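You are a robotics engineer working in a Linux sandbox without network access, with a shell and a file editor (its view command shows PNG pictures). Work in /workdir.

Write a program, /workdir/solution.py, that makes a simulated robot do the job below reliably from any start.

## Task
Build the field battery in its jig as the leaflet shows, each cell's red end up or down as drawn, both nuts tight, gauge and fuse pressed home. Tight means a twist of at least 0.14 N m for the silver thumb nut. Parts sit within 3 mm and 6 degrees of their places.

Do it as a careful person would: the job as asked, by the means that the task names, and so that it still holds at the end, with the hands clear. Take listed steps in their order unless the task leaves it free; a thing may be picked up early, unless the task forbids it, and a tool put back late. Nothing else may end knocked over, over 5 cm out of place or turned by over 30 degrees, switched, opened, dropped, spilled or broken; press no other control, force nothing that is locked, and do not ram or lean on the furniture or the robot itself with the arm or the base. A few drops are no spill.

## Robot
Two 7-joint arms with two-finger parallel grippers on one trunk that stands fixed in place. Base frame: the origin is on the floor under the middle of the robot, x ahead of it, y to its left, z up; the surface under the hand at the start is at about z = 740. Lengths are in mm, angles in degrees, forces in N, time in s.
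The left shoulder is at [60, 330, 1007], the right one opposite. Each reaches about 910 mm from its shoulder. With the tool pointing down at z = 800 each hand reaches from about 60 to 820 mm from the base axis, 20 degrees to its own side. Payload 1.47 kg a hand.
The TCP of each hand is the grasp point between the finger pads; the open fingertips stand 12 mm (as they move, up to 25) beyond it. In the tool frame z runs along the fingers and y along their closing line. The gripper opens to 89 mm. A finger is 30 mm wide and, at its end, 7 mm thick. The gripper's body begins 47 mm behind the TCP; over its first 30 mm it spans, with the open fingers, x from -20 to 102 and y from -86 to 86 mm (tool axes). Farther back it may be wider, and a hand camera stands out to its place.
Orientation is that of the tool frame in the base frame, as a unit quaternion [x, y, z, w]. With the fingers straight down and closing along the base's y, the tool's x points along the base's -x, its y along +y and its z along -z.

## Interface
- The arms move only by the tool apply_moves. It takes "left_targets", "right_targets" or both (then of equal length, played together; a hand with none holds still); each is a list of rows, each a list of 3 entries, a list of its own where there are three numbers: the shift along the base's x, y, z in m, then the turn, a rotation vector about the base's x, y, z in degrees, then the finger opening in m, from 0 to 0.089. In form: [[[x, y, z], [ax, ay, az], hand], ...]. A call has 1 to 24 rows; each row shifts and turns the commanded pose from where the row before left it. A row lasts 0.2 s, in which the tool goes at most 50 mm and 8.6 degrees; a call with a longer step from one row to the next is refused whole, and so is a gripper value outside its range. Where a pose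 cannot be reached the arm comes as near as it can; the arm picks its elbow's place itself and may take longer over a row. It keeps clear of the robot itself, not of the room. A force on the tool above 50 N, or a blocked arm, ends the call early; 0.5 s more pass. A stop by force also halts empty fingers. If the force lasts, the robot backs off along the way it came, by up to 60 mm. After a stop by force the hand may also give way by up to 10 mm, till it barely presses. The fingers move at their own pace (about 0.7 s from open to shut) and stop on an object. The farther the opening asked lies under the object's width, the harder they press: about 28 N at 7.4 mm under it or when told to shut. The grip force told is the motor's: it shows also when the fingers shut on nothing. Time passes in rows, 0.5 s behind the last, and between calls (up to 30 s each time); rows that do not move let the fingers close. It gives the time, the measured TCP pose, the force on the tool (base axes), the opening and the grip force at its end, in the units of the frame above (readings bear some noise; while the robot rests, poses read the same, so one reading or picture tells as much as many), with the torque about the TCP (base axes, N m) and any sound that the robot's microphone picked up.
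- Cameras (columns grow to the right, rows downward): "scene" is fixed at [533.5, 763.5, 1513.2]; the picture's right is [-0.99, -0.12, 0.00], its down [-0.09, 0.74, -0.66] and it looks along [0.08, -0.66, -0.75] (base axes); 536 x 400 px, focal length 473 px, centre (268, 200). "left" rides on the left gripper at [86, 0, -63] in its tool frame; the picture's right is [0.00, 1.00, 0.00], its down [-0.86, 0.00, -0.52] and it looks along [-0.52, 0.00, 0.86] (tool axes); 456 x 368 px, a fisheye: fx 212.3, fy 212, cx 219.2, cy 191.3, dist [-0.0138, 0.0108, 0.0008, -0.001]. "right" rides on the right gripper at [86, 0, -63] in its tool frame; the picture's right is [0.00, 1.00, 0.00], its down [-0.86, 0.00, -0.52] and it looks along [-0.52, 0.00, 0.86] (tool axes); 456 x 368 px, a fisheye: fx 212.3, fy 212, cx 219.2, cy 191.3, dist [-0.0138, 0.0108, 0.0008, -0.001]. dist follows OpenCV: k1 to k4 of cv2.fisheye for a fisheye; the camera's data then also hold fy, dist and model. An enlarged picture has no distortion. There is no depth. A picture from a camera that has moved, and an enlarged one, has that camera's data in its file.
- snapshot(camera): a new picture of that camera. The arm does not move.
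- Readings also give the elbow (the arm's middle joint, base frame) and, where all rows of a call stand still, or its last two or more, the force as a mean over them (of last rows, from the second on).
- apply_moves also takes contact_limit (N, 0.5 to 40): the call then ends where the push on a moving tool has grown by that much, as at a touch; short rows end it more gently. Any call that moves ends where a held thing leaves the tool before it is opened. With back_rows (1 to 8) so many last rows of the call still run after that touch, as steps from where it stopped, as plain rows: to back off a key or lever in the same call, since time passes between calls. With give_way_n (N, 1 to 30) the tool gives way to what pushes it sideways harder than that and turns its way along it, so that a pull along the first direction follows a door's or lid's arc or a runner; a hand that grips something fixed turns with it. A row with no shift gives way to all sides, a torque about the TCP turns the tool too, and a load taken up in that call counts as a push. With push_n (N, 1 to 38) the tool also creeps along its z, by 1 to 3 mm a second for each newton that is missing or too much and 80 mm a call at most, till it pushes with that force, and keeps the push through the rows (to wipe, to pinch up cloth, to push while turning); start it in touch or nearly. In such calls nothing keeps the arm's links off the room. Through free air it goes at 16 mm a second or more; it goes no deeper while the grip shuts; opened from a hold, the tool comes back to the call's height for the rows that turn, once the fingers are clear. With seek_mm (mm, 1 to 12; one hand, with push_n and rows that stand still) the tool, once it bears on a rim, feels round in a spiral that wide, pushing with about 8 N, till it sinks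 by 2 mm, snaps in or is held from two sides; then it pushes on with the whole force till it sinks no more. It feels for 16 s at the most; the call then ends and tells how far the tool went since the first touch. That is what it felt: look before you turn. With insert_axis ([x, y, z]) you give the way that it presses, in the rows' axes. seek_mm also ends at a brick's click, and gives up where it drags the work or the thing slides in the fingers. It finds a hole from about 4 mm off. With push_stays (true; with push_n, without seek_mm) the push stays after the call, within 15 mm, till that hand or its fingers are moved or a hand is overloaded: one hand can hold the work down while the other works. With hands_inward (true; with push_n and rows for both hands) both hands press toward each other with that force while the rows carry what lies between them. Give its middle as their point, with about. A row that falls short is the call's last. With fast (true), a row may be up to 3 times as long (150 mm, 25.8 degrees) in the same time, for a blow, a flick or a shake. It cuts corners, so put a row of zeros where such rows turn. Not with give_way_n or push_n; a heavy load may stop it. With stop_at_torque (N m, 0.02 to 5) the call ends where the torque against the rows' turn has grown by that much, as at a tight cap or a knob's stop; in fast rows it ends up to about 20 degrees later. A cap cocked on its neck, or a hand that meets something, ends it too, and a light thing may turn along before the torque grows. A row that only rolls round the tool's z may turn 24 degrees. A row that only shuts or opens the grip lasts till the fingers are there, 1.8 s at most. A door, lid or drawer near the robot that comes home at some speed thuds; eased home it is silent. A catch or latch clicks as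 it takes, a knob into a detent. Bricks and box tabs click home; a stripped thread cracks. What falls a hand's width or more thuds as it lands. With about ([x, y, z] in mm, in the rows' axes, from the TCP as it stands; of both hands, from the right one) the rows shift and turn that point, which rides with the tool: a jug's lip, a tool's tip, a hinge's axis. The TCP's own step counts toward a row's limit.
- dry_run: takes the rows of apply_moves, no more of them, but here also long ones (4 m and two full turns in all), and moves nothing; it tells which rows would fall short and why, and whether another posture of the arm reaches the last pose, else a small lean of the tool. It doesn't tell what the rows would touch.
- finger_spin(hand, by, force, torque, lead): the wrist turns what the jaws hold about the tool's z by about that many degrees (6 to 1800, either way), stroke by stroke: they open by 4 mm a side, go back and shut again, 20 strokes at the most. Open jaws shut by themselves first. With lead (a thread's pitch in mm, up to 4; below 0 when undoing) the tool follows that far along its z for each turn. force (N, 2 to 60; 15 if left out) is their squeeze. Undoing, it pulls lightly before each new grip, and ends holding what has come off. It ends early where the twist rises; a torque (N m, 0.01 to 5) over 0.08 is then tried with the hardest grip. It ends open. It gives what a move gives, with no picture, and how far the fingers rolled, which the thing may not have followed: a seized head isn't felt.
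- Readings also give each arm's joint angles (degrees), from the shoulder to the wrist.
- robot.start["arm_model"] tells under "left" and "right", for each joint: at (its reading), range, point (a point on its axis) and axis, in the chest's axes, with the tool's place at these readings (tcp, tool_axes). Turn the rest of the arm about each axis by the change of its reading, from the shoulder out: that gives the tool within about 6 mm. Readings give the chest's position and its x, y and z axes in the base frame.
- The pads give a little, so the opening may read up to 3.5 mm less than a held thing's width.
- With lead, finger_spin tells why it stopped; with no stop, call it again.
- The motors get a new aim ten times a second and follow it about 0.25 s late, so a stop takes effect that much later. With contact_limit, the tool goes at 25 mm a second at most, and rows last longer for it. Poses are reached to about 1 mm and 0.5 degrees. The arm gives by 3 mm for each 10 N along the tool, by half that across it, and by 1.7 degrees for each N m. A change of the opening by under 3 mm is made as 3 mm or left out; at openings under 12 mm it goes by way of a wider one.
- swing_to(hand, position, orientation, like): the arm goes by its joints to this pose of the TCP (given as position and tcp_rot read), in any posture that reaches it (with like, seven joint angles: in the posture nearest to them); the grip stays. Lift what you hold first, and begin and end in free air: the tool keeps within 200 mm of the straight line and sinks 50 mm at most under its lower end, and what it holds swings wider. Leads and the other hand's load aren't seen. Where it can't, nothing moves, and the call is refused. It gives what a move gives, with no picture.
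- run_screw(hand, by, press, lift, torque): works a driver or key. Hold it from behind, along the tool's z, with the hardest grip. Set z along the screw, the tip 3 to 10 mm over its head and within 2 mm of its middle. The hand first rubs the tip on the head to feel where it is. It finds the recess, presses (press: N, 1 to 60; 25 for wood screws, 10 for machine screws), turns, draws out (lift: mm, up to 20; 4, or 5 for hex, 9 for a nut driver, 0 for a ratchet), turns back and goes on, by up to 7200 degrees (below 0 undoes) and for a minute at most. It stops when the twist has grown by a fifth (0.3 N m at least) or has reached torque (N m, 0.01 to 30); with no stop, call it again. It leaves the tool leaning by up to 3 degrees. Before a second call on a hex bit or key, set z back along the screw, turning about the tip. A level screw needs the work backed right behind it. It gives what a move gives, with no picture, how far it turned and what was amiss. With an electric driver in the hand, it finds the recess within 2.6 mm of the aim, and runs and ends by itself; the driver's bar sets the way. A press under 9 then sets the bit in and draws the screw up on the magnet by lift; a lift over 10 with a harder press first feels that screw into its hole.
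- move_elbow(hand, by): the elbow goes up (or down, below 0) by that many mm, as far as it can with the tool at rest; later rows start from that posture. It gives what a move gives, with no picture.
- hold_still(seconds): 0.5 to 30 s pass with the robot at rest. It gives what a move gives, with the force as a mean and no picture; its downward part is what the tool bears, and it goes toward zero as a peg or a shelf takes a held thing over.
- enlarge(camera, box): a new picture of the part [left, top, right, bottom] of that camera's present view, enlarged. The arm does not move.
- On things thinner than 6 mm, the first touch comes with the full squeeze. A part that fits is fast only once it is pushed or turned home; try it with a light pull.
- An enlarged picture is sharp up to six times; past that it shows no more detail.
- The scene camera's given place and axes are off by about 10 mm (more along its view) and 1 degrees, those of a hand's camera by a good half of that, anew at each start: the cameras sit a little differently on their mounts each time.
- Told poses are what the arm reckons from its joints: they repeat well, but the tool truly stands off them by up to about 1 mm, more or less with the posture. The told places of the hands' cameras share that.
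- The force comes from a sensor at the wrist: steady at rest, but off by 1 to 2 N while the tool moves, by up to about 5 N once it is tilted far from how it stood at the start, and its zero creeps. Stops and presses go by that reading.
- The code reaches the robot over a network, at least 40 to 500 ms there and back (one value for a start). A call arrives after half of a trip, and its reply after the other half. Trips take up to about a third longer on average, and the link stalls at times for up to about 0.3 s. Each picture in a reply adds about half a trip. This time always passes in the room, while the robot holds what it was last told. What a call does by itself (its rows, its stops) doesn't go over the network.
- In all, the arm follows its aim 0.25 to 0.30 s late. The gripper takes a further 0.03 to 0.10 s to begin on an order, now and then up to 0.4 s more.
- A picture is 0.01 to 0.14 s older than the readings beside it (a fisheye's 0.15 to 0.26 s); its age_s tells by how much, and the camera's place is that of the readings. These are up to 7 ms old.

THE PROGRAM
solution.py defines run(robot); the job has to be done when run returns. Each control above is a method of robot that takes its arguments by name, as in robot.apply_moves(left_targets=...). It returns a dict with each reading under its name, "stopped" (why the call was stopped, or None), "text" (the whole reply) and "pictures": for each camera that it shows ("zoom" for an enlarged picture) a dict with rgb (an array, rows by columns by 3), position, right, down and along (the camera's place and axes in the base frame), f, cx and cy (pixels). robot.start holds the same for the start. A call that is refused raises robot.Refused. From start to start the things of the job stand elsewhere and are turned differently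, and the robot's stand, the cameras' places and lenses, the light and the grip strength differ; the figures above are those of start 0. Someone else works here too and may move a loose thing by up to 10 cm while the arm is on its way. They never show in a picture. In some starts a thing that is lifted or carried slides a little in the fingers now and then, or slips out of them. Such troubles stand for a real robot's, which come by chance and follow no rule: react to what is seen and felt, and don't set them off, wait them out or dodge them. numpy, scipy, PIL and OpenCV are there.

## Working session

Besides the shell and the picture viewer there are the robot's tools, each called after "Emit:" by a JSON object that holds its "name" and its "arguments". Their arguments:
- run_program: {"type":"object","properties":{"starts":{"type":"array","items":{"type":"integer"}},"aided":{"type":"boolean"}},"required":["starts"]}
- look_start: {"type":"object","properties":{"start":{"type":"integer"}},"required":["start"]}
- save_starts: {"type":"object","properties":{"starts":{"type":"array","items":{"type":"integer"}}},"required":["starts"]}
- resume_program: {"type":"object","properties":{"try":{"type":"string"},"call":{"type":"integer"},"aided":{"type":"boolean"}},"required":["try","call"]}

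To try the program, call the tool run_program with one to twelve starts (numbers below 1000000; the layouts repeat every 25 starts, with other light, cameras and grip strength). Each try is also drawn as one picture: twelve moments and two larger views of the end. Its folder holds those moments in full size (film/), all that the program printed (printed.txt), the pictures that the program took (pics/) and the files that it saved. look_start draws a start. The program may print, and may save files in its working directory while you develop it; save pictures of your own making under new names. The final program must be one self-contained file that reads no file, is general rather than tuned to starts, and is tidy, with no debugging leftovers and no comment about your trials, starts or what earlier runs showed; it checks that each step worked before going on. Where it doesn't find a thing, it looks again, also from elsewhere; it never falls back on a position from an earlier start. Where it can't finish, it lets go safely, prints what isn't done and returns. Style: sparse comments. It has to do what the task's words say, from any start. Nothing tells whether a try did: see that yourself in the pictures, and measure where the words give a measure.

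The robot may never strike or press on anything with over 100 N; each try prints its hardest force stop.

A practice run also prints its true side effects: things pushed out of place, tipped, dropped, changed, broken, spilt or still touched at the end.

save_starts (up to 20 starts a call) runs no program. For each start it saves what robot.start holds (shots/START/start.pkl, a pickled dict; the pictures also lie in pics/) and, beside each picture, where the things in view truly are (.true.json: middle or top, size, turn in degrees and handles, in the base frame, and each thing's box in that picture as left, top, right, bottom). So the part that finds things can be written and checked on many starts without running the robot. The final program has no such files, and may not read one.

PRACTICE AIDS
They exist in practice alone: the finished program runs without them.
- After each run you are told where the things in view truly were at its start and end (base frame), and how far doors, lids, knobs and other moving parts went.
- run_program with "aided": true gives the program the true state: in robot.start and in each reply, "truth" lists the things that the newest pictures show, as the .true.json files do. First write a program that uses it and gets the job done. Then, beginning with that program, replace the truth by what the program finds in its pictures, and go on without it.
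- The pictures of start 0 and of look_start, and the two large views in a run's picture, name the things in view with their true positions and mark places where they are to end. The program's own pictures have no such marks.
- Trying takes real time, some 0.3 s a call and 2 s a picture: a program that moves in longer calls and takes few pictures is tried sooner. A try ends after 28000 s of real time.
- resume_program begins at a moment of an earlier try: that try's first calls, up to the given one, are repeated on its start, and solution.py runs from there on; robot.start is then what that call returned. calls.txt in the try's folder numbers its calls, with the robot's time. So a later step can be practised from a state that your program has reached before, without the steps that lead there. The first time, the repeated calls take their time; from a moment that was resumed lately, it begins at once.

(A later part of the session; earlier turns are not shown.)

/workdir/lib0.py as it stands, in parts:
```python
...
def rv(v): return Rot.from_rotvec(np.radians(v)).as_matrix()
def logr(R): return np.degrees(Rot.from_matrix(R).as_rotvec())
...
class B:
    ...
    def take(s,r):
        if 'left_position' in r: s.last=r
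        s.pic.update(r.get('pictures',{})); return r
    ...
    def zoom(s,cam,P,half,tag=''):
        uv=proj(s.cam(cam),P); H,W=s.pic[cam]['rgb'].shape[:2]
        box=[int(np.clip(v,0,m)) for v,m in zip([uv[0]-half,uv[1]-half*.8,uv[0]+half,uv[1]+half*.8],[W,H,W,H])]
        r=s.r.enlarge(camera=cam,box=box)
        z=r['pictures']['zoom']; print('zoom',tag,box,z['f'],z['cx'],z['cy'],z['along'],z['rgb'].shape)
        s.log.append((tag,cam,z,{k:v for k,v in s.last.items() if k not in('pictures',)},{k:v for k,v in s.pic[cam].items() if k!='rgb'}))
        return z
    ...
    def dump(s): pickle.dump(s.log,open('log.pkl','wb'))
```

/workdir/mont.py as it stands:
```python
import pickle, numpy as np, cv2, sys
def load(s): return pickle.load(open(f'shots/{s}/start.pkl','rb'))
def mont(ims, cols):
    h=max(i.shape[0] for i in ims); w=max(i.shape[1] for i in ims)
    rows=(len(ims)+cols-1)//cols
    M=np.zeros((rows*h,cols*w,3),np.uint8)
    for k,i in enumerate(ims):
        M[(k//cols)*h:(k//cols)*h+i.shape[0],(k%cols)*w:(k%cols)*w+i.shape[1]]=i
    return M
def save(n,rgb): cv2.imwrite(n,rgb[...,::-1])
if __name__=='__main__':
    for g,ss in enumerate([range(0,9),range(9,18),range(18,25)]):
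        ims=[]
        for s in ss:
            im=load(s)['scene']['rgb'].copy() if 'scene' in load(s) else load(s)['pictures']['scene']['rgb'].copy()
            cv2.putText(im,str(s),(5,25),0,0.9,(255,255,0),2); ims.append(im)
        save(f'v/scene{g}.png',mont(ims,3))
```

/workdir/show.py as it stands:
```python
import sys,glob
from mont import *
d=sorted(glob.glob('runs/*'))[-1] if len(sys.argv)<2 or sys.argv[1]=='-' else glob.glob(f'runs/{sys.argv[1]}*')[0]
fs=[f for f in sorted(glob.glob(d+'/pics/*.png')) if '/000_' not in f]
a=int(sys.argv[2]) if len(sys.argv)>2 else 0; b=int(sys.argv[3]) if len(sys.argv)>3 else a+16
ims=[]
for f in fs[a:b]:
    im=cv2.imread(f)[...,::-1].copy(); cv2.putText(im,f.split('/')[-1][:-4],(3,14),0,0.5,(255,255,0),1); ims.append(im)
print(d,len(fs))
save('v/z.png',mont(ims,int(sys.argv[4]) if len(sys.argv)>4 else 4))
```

View /workdir/v/z.png

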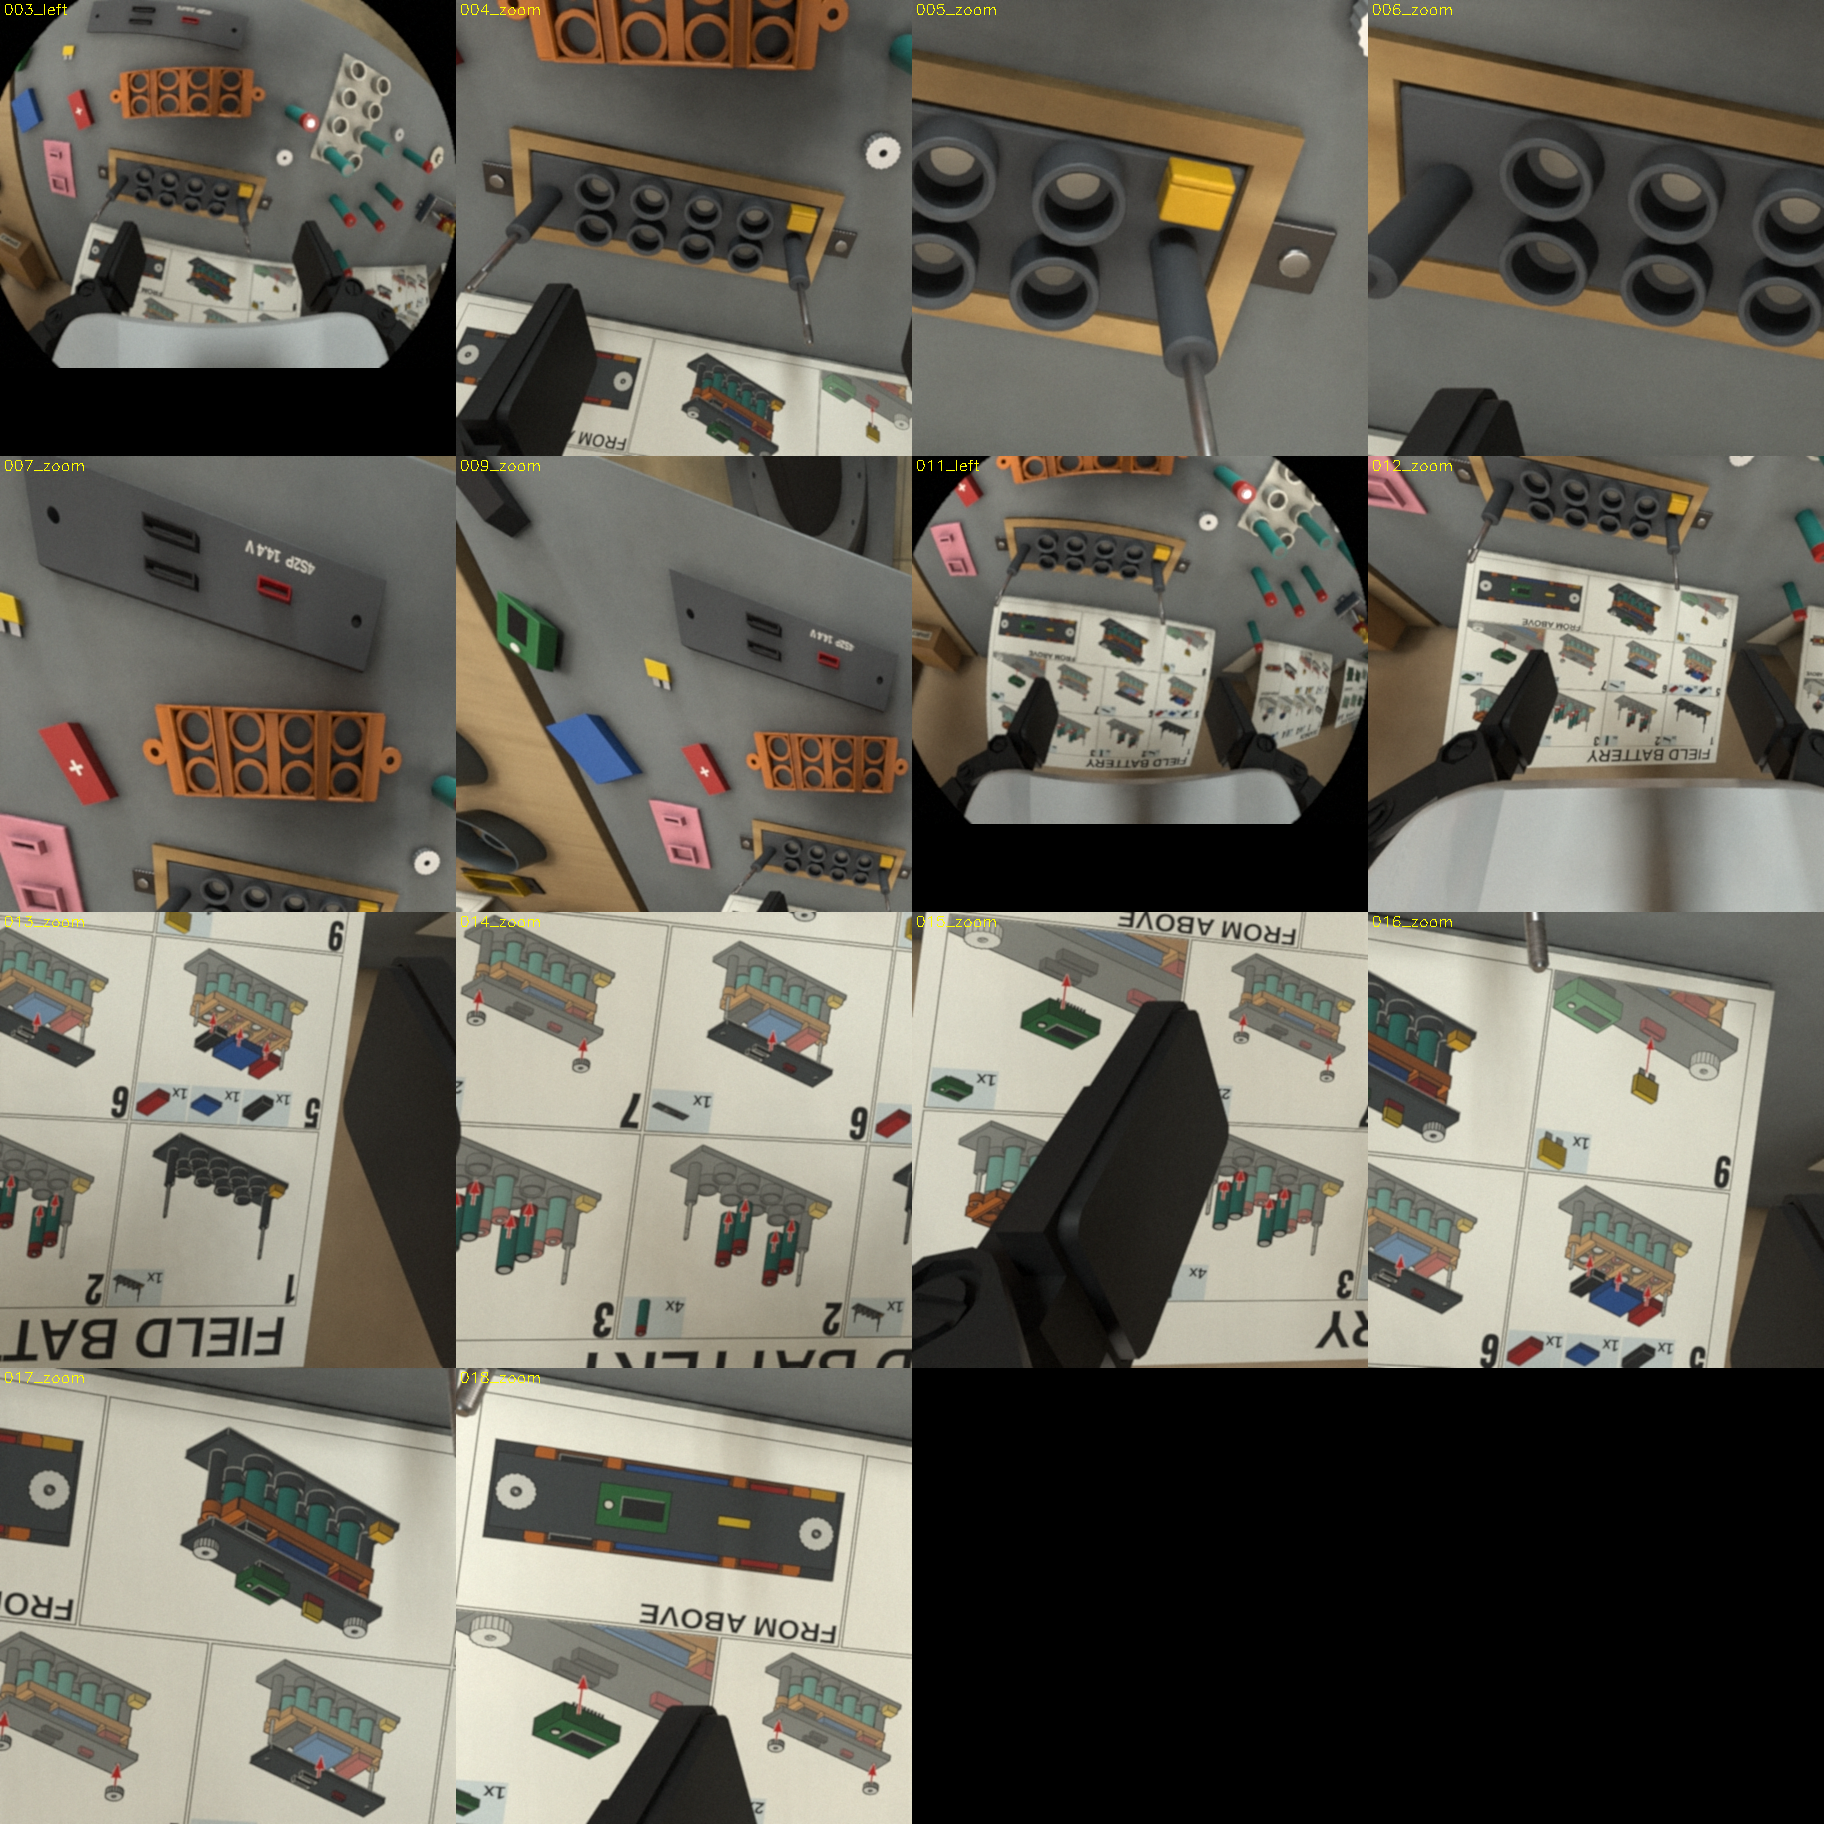

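```bash
cd /workdir; cat >> lib0.py <<'E'
def tool(yaw=0,tilt=0): return rv([0,0,yaw])@rv([0,-tilt,0])@np.diag([1.,-1,-1])
class Kin:
    def __init__(s,start,h):
        m=start['arm_model'][h]; C=np.array(start['chest axes']).T; o=np.array(start['chest position'])
        s.q0=np.array(m['at']); s.lo,s.hi=np.array(m['range']).T
        s.P=np.array(m['point'])@C.T+o; s.A=np.array(m['axis'])@C.T; s.A/=np.linalg.norm(s.A,axis=1)[:,None]
        s.p0=C@m['tcp']+o; s.R0=Rot.from_matrix(C@np.array(m['tool_axes']).T).as_matrix()
    def fk(s,q):
        Rs=Rot.from_rotvec(s.A*np.radians(np.array(q)-s.q0)[:,None]).as_matrix()
        R=np.eye(3); t=np.zeros(3); P=np.empty((7,3)); A=np.empty((7,3))
        for i in range(7):
            P[i]=R@s.P[i]+t; A[i]=R@s.A[i]
            t=t+R@(s.P[i]-Rs[i]@s.P[i]); R=R@Rs[i]
        return R@s.p0+t,R@s.R0,P,A
    def ik(s,p,R,q,n=40,pref=None):
        q=np.array(q,float)
        for it in range(n):
            p1,R1,P,A=s.fk(q)
            e=np.r_[(p-p1)/300,np.radians(logr(R@R1.T))]
            J=np.r_[np.cross(A,p1-P).T/300,A.T]
            Ji=J.T@np.linalg.inv(J@J.T+1e-4*np.eye(6)); dq=np.degrees(Ji@e)
            if pref is not None and it<n-8: dq+=0.3*(np.eye(7)-Ji@J)@(pref-q)
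            q=np.clip(q+dq*min(1,20/max(1e-9,abs(dq).max())),s.lo+1,s.hi-1)
        return q,np.linalg.norm(e[:3])*300,np.degrees(np.linalg.norm(e[3:]))
E
python3 - <<'E'
from lib0 import *
from mont import load
np.set_printoptions(precision=1,suppress=True,linewidth=200)
st=load(0)
for h in('left','right'):
    k=Kin(st,h); p,R,P,A=k.fk(np.zeros(7)); print(h,p,R,P,A,sep='\n')
k=Kin(st,'left')
print(k.fk([49.4, 36.6, -42.5, 81.6, 25.1, 71.5, -175.5])[0],k.fk([61.7, 21.1, -44.3, 111.5, 7.8, 25.0, -163.1])[0])
for s in range(25):
    st=load(s); print(s,st['left_position'],st['left_joint angles'],st['right_position'],st['right_joint angles'],st['pictures']['scene']['position'],st['pictures']['left']['f'],st['pictures']['right']['f'])
E
```

```text
left
[ -41.2  330.1 1889.1]
[[-1.  0. -0.]
 [-0. -1. -0.]
 [-0. -0.  1.]]
[[  60.   330.1 1006.8]
 [  60.   330.1 1006.8]
 [  59.9  330.1 1299.8]
 [ 112.4  330.1 1299.8]
 [  34.8  330.1 1642.3]
 [  34.8  330.1 1642.3]
 [ -41.2  330.1 1739.3]]
[[ 0.  0. -1.]
 [-0.  1.  0.]
 [ 0. -0. -1.]
 [-0.  1. -0.]
 [ 0.  0. -1.]
 [-0.  1.  0.]
 [ 0.  0. -1.]]
right
[ -40.8 -329.9 1889.1]
[[-1.  0.  0.]
 [-0. -1.  0.]
 [ 0.  0.  1.]]
[[  60.2 -329.9 1006.8]
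 [  60.2 -329.9 1006.8]
 [  60.2 -329.9 1299.8]
 [ 112.8 -329.9 1299.8]
 [  35.3 -329.9 1642.3]
 [  35.3 -329.9 1642.3]
 [ -40.7 -329.9 1739.3]]
[[ 0.  0.  1.]
 [-0.  1.  0.]
 [ 0. -0.  1.]
 [-0.  1. -0.]
 [ 0.  0.  1.]
 [-0.  1. -0.]
 [ 0.  0.  1.]]
[639.9 130.7 929.9] [659.7 129.7 950.2]
0 [371.0, 331.7, 1090.0] [52.9, -43.0, -34.4, 124.9, -22.7, 92.3, -154.8] [456.0, -80.7, 1012.2] [26.7, -1.9, 5.4, 111.5, 0.2, 70.3, -148.0] [ 533.5  763.5 1513.2] 212.3 212.3
1 [379.5, 510.7, 1089.8] [-60.8, -24.1, 24.5, 117.8, 9.8, 84.4, 140.9] [385.4, 66.2, 1084.4] [45.5, 7.1, 5.7, 89.2, -0.8, 83.8, -128.8] [ 597.6 -426.1 1367.8] 212.3 212.3
2 [427.1, 178.5, 1024.9] [39.1, -16.2, -14.6, 123.5, -4.4, 72.3, -154.1] [492.8, -205.7, 996.0] [105.8, -32.6, -75.3, 115.5, -32.4, 76.2, -138.2] [ 554.2  778.8 1341.9] 212.3 212.3
3 [410.2, 215.3, 1066.6] [84.0, -37.6, -47.8, 120.5, -27.1, 87.1, -135.8] [450.6, -105.7, 1015.9] [30.1, -5.2, -0.2, 114.7, 0.0, 70.6, -150.1] [ 504.3  610.6 1606.9] 212.3 212.3
4 [451.3, 292.4, 1012.6] [74.0, -33.0, -55.7, 124.5, -27.6, 77.2, -150.3] [438.6, -149.9, 987.1] [83.5, -18.0, -52.7, 124.3, -15.3, 67.5, -141.7] [ 449.1  344.1 1723.9] 212.3 212.3
5 [410.3, 215.1, 1070.0] [37.2, -22.4, -15.4, 121.2, -5.9, 80.5, -156.0] [432.4, -165.1, 1028.1] [82.7, -23.2, -50.1, 120.6, -18.2, 75.6, -140.3] [ 675.1  772.7 1347.1] 212.3 212.3
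6 [426.6, 178.8, 1052.6] [39.3, -16.6, -14.6, 119.4, -4.2, 76.8, -153.7] [456.7, -252.1, 987.2] [93.0, -43.1, -65.0, 124.8, -39.0, 79.6, -136.3] [ 437.2  645.6 1375. ] 212.3 212.3
7 [450.9, 104.0, 1044.0] [27.5, -5.4, 2.4, 110.2, 0.3, 75.2, -150.2] [532.8, -315.6, 981.4] [98.0, -26.4, -85.0, 113.1, -27.9, 71.5, -157.0] [ 138.7 -675.7 1880.8] 212.3 212.3
8 [446.4, 206.3, 1002.0] [34.5, -14.0, -15.3, 125.3, -3.9, 68.2, -158.8] [429.3, -173.4, 1012.3] [82.3, -25.0, -50.7, 124.0, -20.0, 73.4, -139.7] [ 529.3  615.6 1489.3] 212.3 212.3
9 [393.5, 243.2, 1054.3] [35.6, -27.6, -16.6, 127.5, -7.7, 79.2, -157.7] [433.5, -161.7, 1022.9] [82.9, -22.3, -50.5, 121.0, -17.7, 74.4, -140.5] [ 179.4  672.2 1315. ] 212.3 212.3
10 [390.1, 247.9, 1058.5] [81.4, -46.1, -45.7, 125.5, -31.2, 90.3, -134.3] [454.0, -90.1, 993.9] [25.5, -2.6, 5.7, 115.4, 0.3, 67.2, -148.9] [ 395.2  683.6 1478.3] 212.3 212.3
11 [434.8, 158.0, 1032.3] [39.8, -13.3, -13.6, 119.7, -3.2, 73.2, -152.6] [548.8, -306.7, 1021.2] [105.6, -31.9, -85.3, 103.8, -32.3, 80.7, -153.1] [ 678.5  634.9 1441.9] 212.3 212.3
12 [449.1, 112.4, 994.3] [26.5, -5.5, 2.7, 118.6, 0.2, 66.9, -150.9] [433.0, -244.3, 1051.3] [91.6, -44.6, -55.6, 119.4, -35.3, 89.7, -134.2] [ 114.6  580.8 1881.9] 212.3 212.3
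13 [410.7, 213.2, 1037.8] [37.8, -22.2, -16.3, 126.2, -6.2, 75.2, -155.7] [420.1, -195.2, 1052.5] [81.4, -30.5, -47.8, 120.4, -22.4, 81.9, -138.7] [ 553.4  571.  1562.1] 212.3 212.3
14 [453.0, 206.9, 986.6] [81.6, -23.2, -56.8, 125.4, -20.6, 69.1, -145.3] [434.3, -161.5, 1061.1] [85.4, -23.2, -50.6, 114.8, -17.9, 80.9, -139.9] [ 315.1  969.3 1672.3] 212.3 212.3
15 [443.3, 227.1, 995.1] [79.1, -28.4, -54.7, 126.7, -24.1, 72.2, -144.3] [563.2, -282.4, 987.4] [114.1, -38.7, -89.2, 103.8, -39.6, 79.8, -146.5] [ 536.6  568.5 1639.9] 212.3 212.3
16 [435.7, 155.9, 1049.0] [40.1, -13.1, -13.6, 116.8, -3.1, 75.9, -152.4] [502.0, -208.4, 980.3] [12.0, -2.6, 3.3, 117.6, 0.2, 65.0, -164.7] [ 339.  1093.5 1553.5] 212.3 212.3
17 [319.1, 635.1, 1074.2] [-30.9, -15.9, -16.0, 115.0, -4.4, 80.4, 134.3] [381.9, -86.3, 1063.6] [45.5, -14.8, -7.2, 116.3, -1.9, 78.4, -141.2] [ 313.2  699.1 1703.9] 212.3 212.3
18 [369.7, 129.5, 1083.5] [61.0, -23.3, -22.3, 118.7, -8.7, 83.1, -138.6] [566.3, -332.9, 1009.4] [108.7, -39.0, -87.3, 100.8, -39.2, 83.2, -152.4] [ 504.8  507.8 1492.4] 212.3 212.3
19 [440.8, 141.5, 1015.6] [40.1, -10.4, -12.8, 119.8, -2.4, 70.3, -151.6] [384.2, -258.3, 1090.6] [74.6, -42.9, -40.7, 121.6, -26.5, 93.1, -139.1] [ 371.  909. 1686.] 212.3 212.3
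20 [590.5, 210.3, 983.2] [-24.3, 17.8, 42.9, 96.9, -12.8, 70.3, -158.4] [407.6, -219.8, 1071.4] [78.0, -35.0, -44.4, 120.4, -23.8, 86.5, -139.2] [ 275.6 1356.7 1784.3] 212.3 212.3
21 [465.2, 262.5, 1019.1] [84.4, -32.8, -60.8, 120.5, -28.9, 78.4, -145.8] [431.3, -167.5, 1068.5] [84.5, -24.6, -49.4, 114.6, -18.6, 82.4, -139.6] [ 238.9  978.3 1585.4] 212.3 212.3
22 [499.2, 601.3, 980.4] [-1.1, 9.9, -32.9, 104.5, 5.8, 67.3, 144.2] [447.4, -300.0, 1037.2] [64.8, -29.4, -48.8, 122.3, -22.1, 79.0, -155.6] [ 266.1  592.9 1733.3] 212.3 212.3
23 [417.3, 199.3, 1040.1] [38.5, -19.9, -15.7, 124.1, -5.5, 75.3, -154.9] [466.4, -153.5, 990.4] [104.7, -24.0, -71.8, 118.5, -24.1, 71.0, -137.2] [ 297.2  764.7 1446.2] 212.3 212.3
24 [348.7, 607.5, 1024.5] [-53.1, -15.1, 8.2, 123.0, 2.3, 72.1, 134.2] [366.6, -138.1, 1085.8] [59.6, -24.6, -21.5, 119.3, -8.9, 83.8, -139.2] [ 375.7  711.  1665. ] 212.3 212.3
```

```bash
cd /workdir; cat >> lib0.py <<'E'
QP=np.array([0,10,0,100,0,70,0.])
def swing(b,h,p,R):
    k=Kin(b.r.start,h); p=np.array(p,float); sg=1 if h=='left' else -1
    best=None
    az=np.degrees(np.arctan2(p[1]-330*sg,p[0]-60))
    for q7 in(-120,0,120):
        pref=QP.copy(); pref[0]=-sg*az; pref[6]=q7
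        q,e,a=k.ik(p,R,pref,60,pref)
        c=e+a+0.01*abs(q[[2,4]]).sum()+.001*abs(q[6])
        if best is None or c<best[0]: best=(c,q,e,a)
    t=time.time()
    try:
        r=b.take(b.r.swing_to(hand=h,position=p.tolist(),orientation=Rot.from_matrix(R).as_quat().tolist(),like=best[1].tolist()))
        print('swing',h,p.round(),best[1].round(),round(best[2],1),'->',r[h+'_position'],r[h+'_joint angles'],r['stopped'],r['t'],round(time.time()-t,1))
        return True
    except b.r.Refused as e: print('refused',h,p,best[1].round(),best[2],e); return False
def look(b,h,T,yaw,hgt,back,tilt=0):
    R=tool(yaw,tilt); p=np.array(T,float)+back*np.array([np.cos(np.radians(yaw)),np.sin(np.radians(yaw)),0]); p[2]=hgt
    ok=swing(b,h,p,R); b.take(b.r.hold_still(seconds=0.6)); return ok
E
cat > probe.py <<'E'
def run(robot):
    b=B(robot); t0=time.time()
    swing(b,'right',[380,-350,1000],tool(0))
    J=[700,100,760]
    for yaw,back in((180,30),(90,30),(0,-20),(-90,30)):
        if look(b,'left',J,yaw,940,back):
            b.zoom('left',J,105,'jig'); b.zoom('left',[710,160,790],60,'jigL'); b.zoom('left',[690,40,790],60,'jigR')
    for yaw in (0,90):
        if look(b,'left',[525,80,0],yaw,900,20):
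            b.zoom('left',[573,91,750],100,'frame'); b.zoom('left',[478,65,750],100,'lid')
    swing(b,'left',[450,330,1000],tool(0))
    for yaw in (0,90,-90):
        if look(b,'right',[465,-169,0],yaw,830,20):
            b.zoom('right',[465,-169,750],45,'gauge'); b.zoom('right',[494,-72,743],35,'fuse')
    b.dump(); print(time.time()-t0)
E
cat lib0.py probe.py > solution.py
```

```text
(no output)
```

Emit:
{"name": "run_program", "arguments": {"starts": [0], "aided": true}}

```text
start 0: the program ran to its end; ended at 49 s after 42 calls; force stops 0; side effects: none; picture: runs/007_start0/film.png
truly, at the start (base frame, mm): lithium cell middle [728.0, 320.0, 772.0], turned -81.0 degrees; lithium cell middle [597.0, 223.0, 772.0], turned -92.0 degrees; lithium cell middle [616.0, 334.0, 778.0], turned -103.0 degrees; lithium cell middle [635.0, 460.0, 772.0], turned 95.0 degrees; lithium cell middle [745.0, 393.0, 772.0], turned 82.0 degrees; lithium cell middle [704.0, 415.0, 772.0], turned 4.0 degrees; lithium cell middle [864.0, 378.0, 772.0], turned 31.0 degrees; lithium cell middle [644.0, 279.0, 778.0], turned -103.0 degrees; orange frame middle [573.0, 91.0, 749.0], turned 88.0 degrees; red contact block middle [580.0, -56.0, 747.0], turned -78.0 degrees; blue contact block middle [560.0, -175.0, 747.0], turned -167.0 degrees; black contact block middle [386.0, -144.0, 747.0], turned 109.0 degrees; pack lid middle [478.0, 65.0, 749.0], turned -104.0 degrees; silver thumb nut middle [657.0, 218.0, 746.0], turned 39.0 degrees; silver thumb nut middle [604.0, 417.0, 746.0], turned -116.0 degrees; pack fuse middle [494.0, -72.0, 743.0], turned -104.0 degrees
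truly, at the end (base frame, mm): lithium cell middle [728.0, 320.0, 772.0], turned -81.0 degrees; lithium cell middle [597.0, 223.0, 772.0], turned -92.0 degrees; lithium cell middle [616.0, 334.0, 778.0], turned -103.0 degrees; lithium cell middle [635.0, 460.0, 772.0], turned 95.0 degrees; lithium cell middle [745.0, 393.0, 772.0], turned 82.0 degrees; lithium cell middle [704.0, 415.0, 772.0], turned 4.0 degrees; lithium cell middle [864.0, 378.0, 772.0], turned 31.0 degrees; lithium cell middle [644.0, 279.0, 778.0], turned -103.0 degrees; orange frame middle [573.0, 91.0, 749.0], turned 88.0 degrees; red contact block middle [580.0, -56.0, 747.0], turned -78.0 degrees; blue contact block middle [560.0, -175.0, 747.0], turned -167.0 degrees; black contact block middle [386.0, -144.0, 747.0], turned 109.0 degrees; pack lid middle [478.0, 65.0, 749.0], turned -104.0 degrees; silver thumb nut middle [657.0, 218.0, 746.0], turned 39.0 degrees; silver thumb nut middle [604.0, 417.0, 746.0], turned -116.0 degrees; pack fuse middle [494.0, -72.0, 743.0], turned -104.0 degrees
, 178] 644.6 446.3 456.6 [-0.5204 -0.0024 -0.854 ] (456, 456, 3)
zoom jigR [214, 100, 334, 196] 672.7 17.6 394.0 [-0.5204 -0.0023 -0.854 ] (456, 456, 3)
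swing left [700.  70. 940.] [ 24.  54.  -6.  41.   5.  85. -69.] 0.0 -> [700.1, 70.0, 940.0] [23.1, 53.4, -2.4, 41.7, 2.0, 84.8, -68.5] None 22.6 3.2
zoom jig [114, 86, 324, 254] 380.7 228.3 278.6 [-8.000e-04  5.155e-01 -8.569e-01] (456, 456, 3)
zoom jigL [151, 174, 271, 270] 743.7 261.0 108.7 [-8.000e-04  5.155e-01 -8.569e-01] (456, 456, 3)
zoom jigR [169, 82, 289, 178] 706.1 188.3 459.8 [-8.000e-04  5.155e-01 -8.569e-01] (456, 456, 3)
swing left [545.  80. 900.] [ 30.  18.  -3. 105.   1.  57.  26.] 0.0 -> [544.5, 79.7, 899.8] [31.4, 18.0, -4.7, 105.2, 1.9, 56.8, 25.8] None 27.1 3.7
zoom frame [107, 51, 307, 211] 367.9 261.5 372.6 [-5.198e-01 -6.000e-04 -8.543e-01] (456, 456, 3)
zoom lid [130, 127, 330, 287] 409.5 198.7 187.9 [-5.198e-01 -6.000e-04 -8.543e-01] (456, 456, 3)
swing left [525. 100. 900.] [ 26.  13.   0. 112.  -0.  55. 116.] 0.0 -> [525.1, 100.0, 899.5] [27.2, 13.2, -1.0, 111.9, 0.4, 54.8, 116.3] None 31.2 3.3
zoom frame [162, 84, 362, 244] 377.9 115.1 298.5 [ 4.000e-04 -5.190e-01 -8.548e-01] (456, 456, 3)
zoom lid [78, 105, 278, 265] 395.9 336.1 244.7 [ 4.000e-04 -5.190e-01 -8.548e-01] (456, 456, 3)
swing left [ 450.  330. 1000.] [  0. -16.   0. 128.   0.  68.   0.] 0.0 -> [450.0, 330.0, 999.7] [1.8, -16.4, -1.6, 128.4, -0.4, 68.0, 0.3] None 36.0 4.2
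swing right [ 485. -169.  830.] [ 23.   9.  -2. 131.   0.  40.  20.] 0.0 -> [484.9, -168.8, 830.3] [17.2, 9.0, 3.6, 130.7, -1.0, 40.2, 21.2] None 37.7 2.3
zoom gauge [173, 175, 263, 247] 1033.5 234.2 126.9 [-5.176e-01  2.000e-04 -8.556e-01] (456, 456, 3)
zoom fuse [73, 150, 143, 206] 980.1 824.9 303.3 [-5.176e-01  2.000e-04 -8.556e-01] (456, 456, 3)
swing right [ 465. -149.  830.] [ 28.   7.  -4. 133.   1.  40. -66.] 0.0 -> [465.4, -149.1, 830.2] [24.7, 7.2, -0.7, 133.2, 0.2, 39.4, -65.9] None 41.9 3.4
zoom gauge [172, 175, 262, 247] 1033.5 239.3 126.5 [-0.0011 -0.5164 -0.8564] (456, 456, 3)
zoom fuse [223, 62, 293, 118] 1131.5 -21.1 850.4 [-0.0011 -0.5164 -0.8564] (456, 456, 3)
swing right [ 465. -189.  830.] [ 19.   5.   1. 136.  -0.  39. 109.] 0.0 -> [465.3, -188.9, 830.1] [22.3, 5.0, -3.0, 136.0, 0.2, 39.0, 109.2] None 47.7 5.1
zoom gauge [173, 175, 263, 247] 1033.5 234.2 126.9 [ 1.000e-04  5.138e-01 -8.579e-01] (456, 456, 3)
zoom fuse [159, 245, 229, 301] 1217.0 393.6 -288.9 [ 1.000e-04  5.138e-01 -8.579e-01] (456, 456, 3)
88.6785819530487
```

```bash
cd /workdir; python3 show.py - 0 12; grep -v zoom runs/007*/printed.txt
```

```text
runs/007_start0 22
swing right [ 380. -350. 1000.] [ -3. -31.  -1. 140.  -0.  71.  -3.] 0.0 -> [379.6, -349.7, 1000.5] [-4.0, -30.9, 0.4, 139.9, 0.2, 70.8, -4.0] None 3.7 4.1
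swing left [670. 100. 940.] [  17.   39.    6.   66.   -4.   75. -157.] 0.0 -> [670.1, 99.7, 939.8] [16.5, 39.3, 6.9, 65.9, -4.8, 75.1, -156.7] None 6.1 3.2
swing left [700. 130. 940.] [ 16.  45.   2.  57.  -1.  79. 108.] 0.0 -> [700.1, 130.3, 939.5] [18.2, 44.7, -1.7, 56.7, 1.4, 78.6, 106.7] None 13.9 6.9
swing left [680. 100. 940.] [22. 42. -3. 62.  2. 77. 19.] 0.0 -> [679.8, 100.2, 940.4] [21.2, 41.8, -1.5, 61.4, 1.1, 76.9, 19.9] None 18.2 3.2
swing left [700.  70. 940.] [ 24.  54.  -6.  41.   5.  85. -69.] 0.0 -> [700.1, 70.0, 940.0] [23.1, 53.4, -2.4, 41.7, 2.0, 84.8, -68.5] None 22.6 3.2
swing left [545.  80. 900.] [ 30.  18.  -3. 105.   1.  57.  26.] 0.0 -> [544.5, 79.7, 899.8] [31.4, 18.0, -4.7, 105.2, 1.9, 56.8, 25.8] None 27.1 3.7
swing left [525. 100. 900.] [ 26.  13.   0. 112.  -0.  55. 116.] 0.0 -> [525.1, 100.0, 899.5] [27.2, 13.2, -1.0, 111.9, 0.4, 54.8, 116.3] None 31.2 3.3
swing left [ 450.  330. 1000.] [  0. -16.   0. 128.   0.  68.   0.] 0.0 -> [450.0, 330.0, 999.7] [1.8, -16.4, -1.6, 128.4, -0.4, 68.0, 0.3] None 36.0 4.2
swing right [ 485. -169.  830.] [ 23.   9.  -2. 131.   0.  40.  20.] 0.0 -> [484.9, -168.8, 830.3] [17.2, 9.0, 3.6, 130.7, -1.0, 40.2, 21.2] None 37.7 2.3
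swing right [ 465. -149.  830.] [ 28.   7.  -4. 133.   1.  40. -66.] 0.0 -> [465.4, -149.1, 830.2] [24.7, 7.2, -0.7, 133.2, 0.2, 39.4, -65.9] None 41.9 3.4
swing right [ 465. -189.  830.] [ 19.   5.   1. 136.  -0.  39. 109.] 0.0 -> [465.3, -188.9, 830.1] [22.3, 5.0, -3.0, 136.0, 0.2, 39.0, 109.2] None 47.7 5.1
88.6785819530487
```

View /workdir/v/z.png

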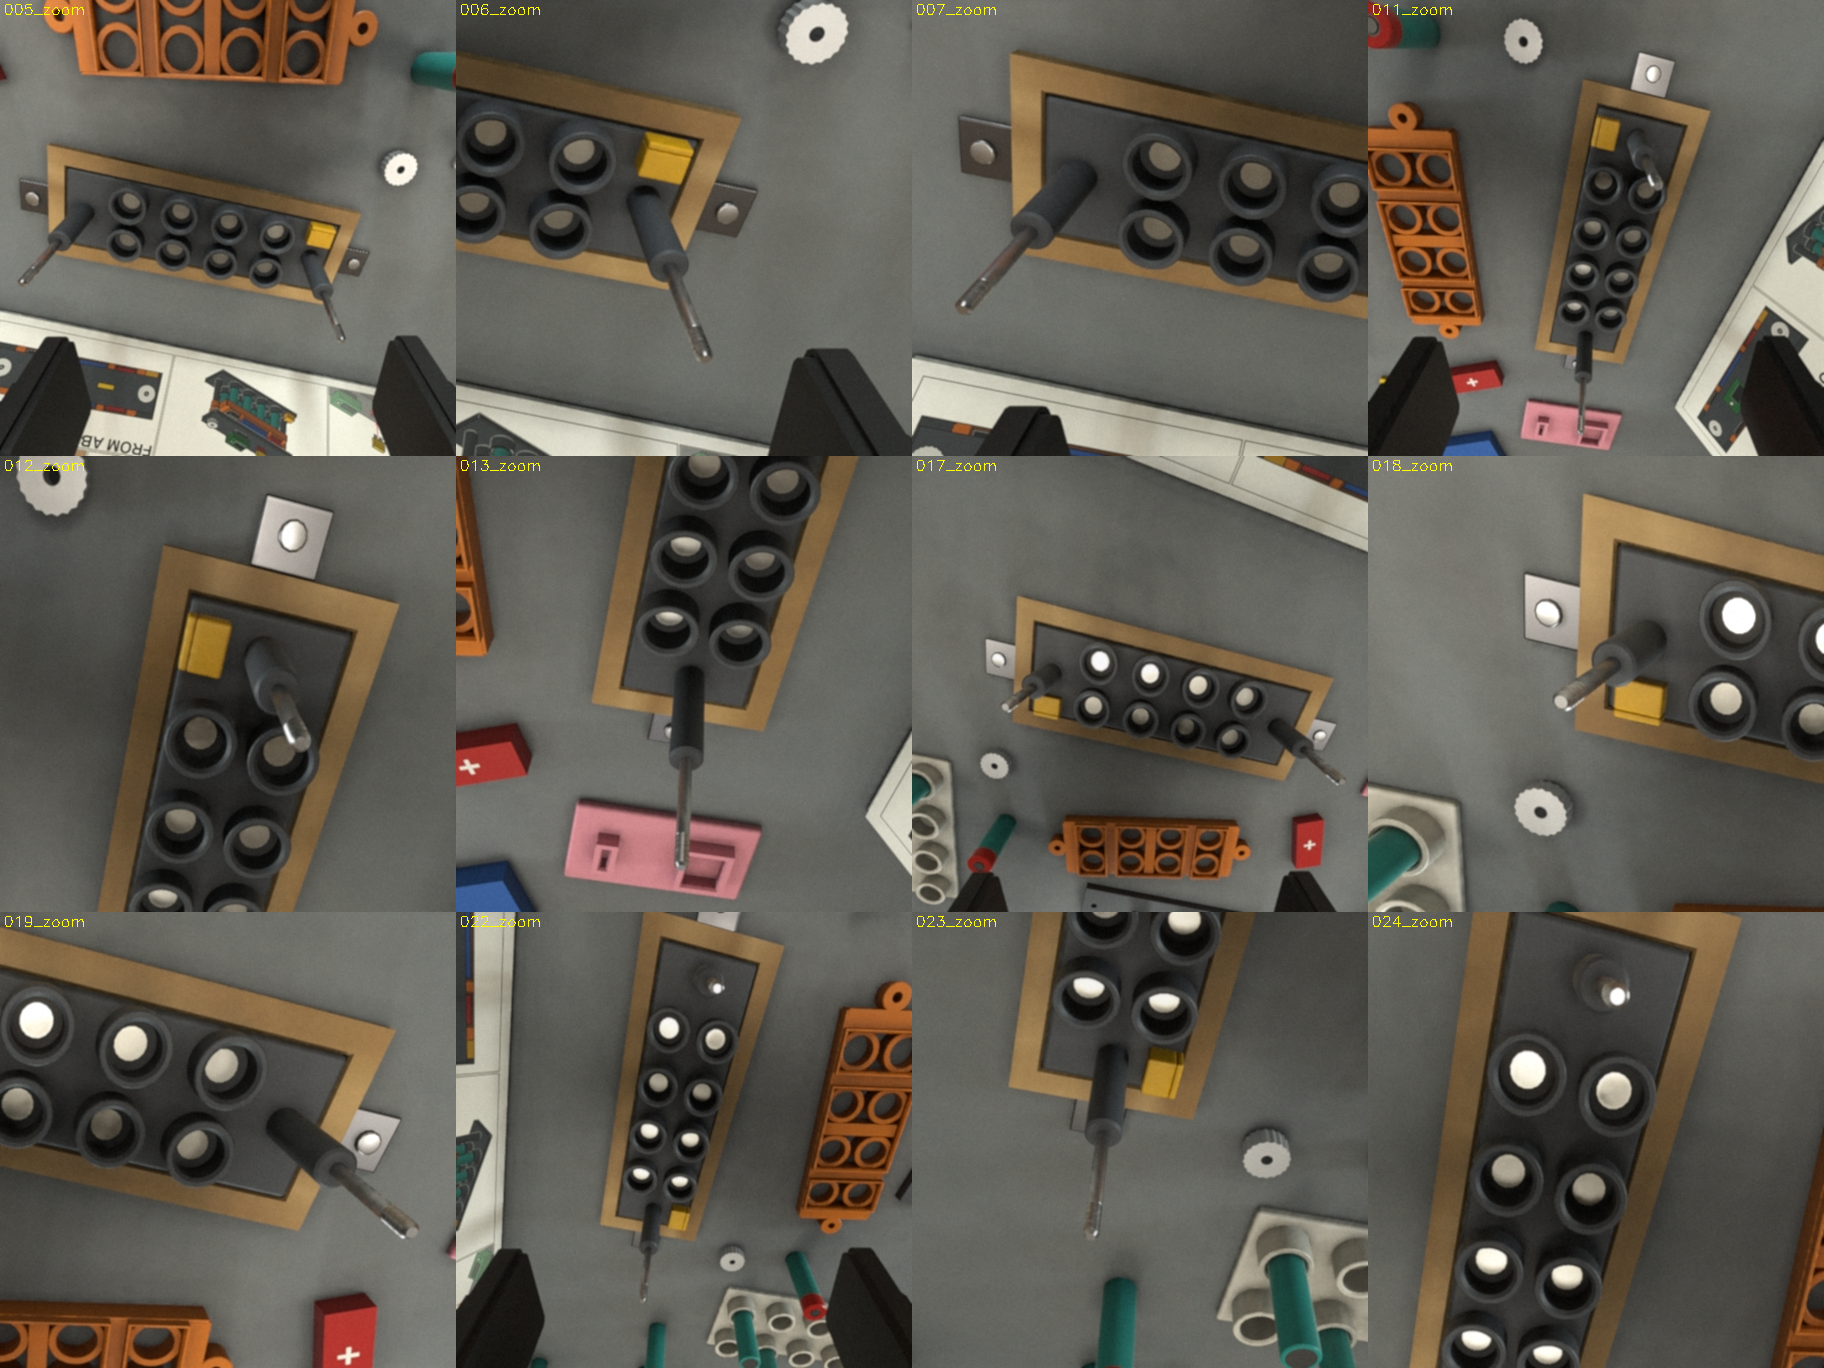

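```bash
cd /workdir; python3 show.py - 12 22
```

```text
runs/007_start0 22
```

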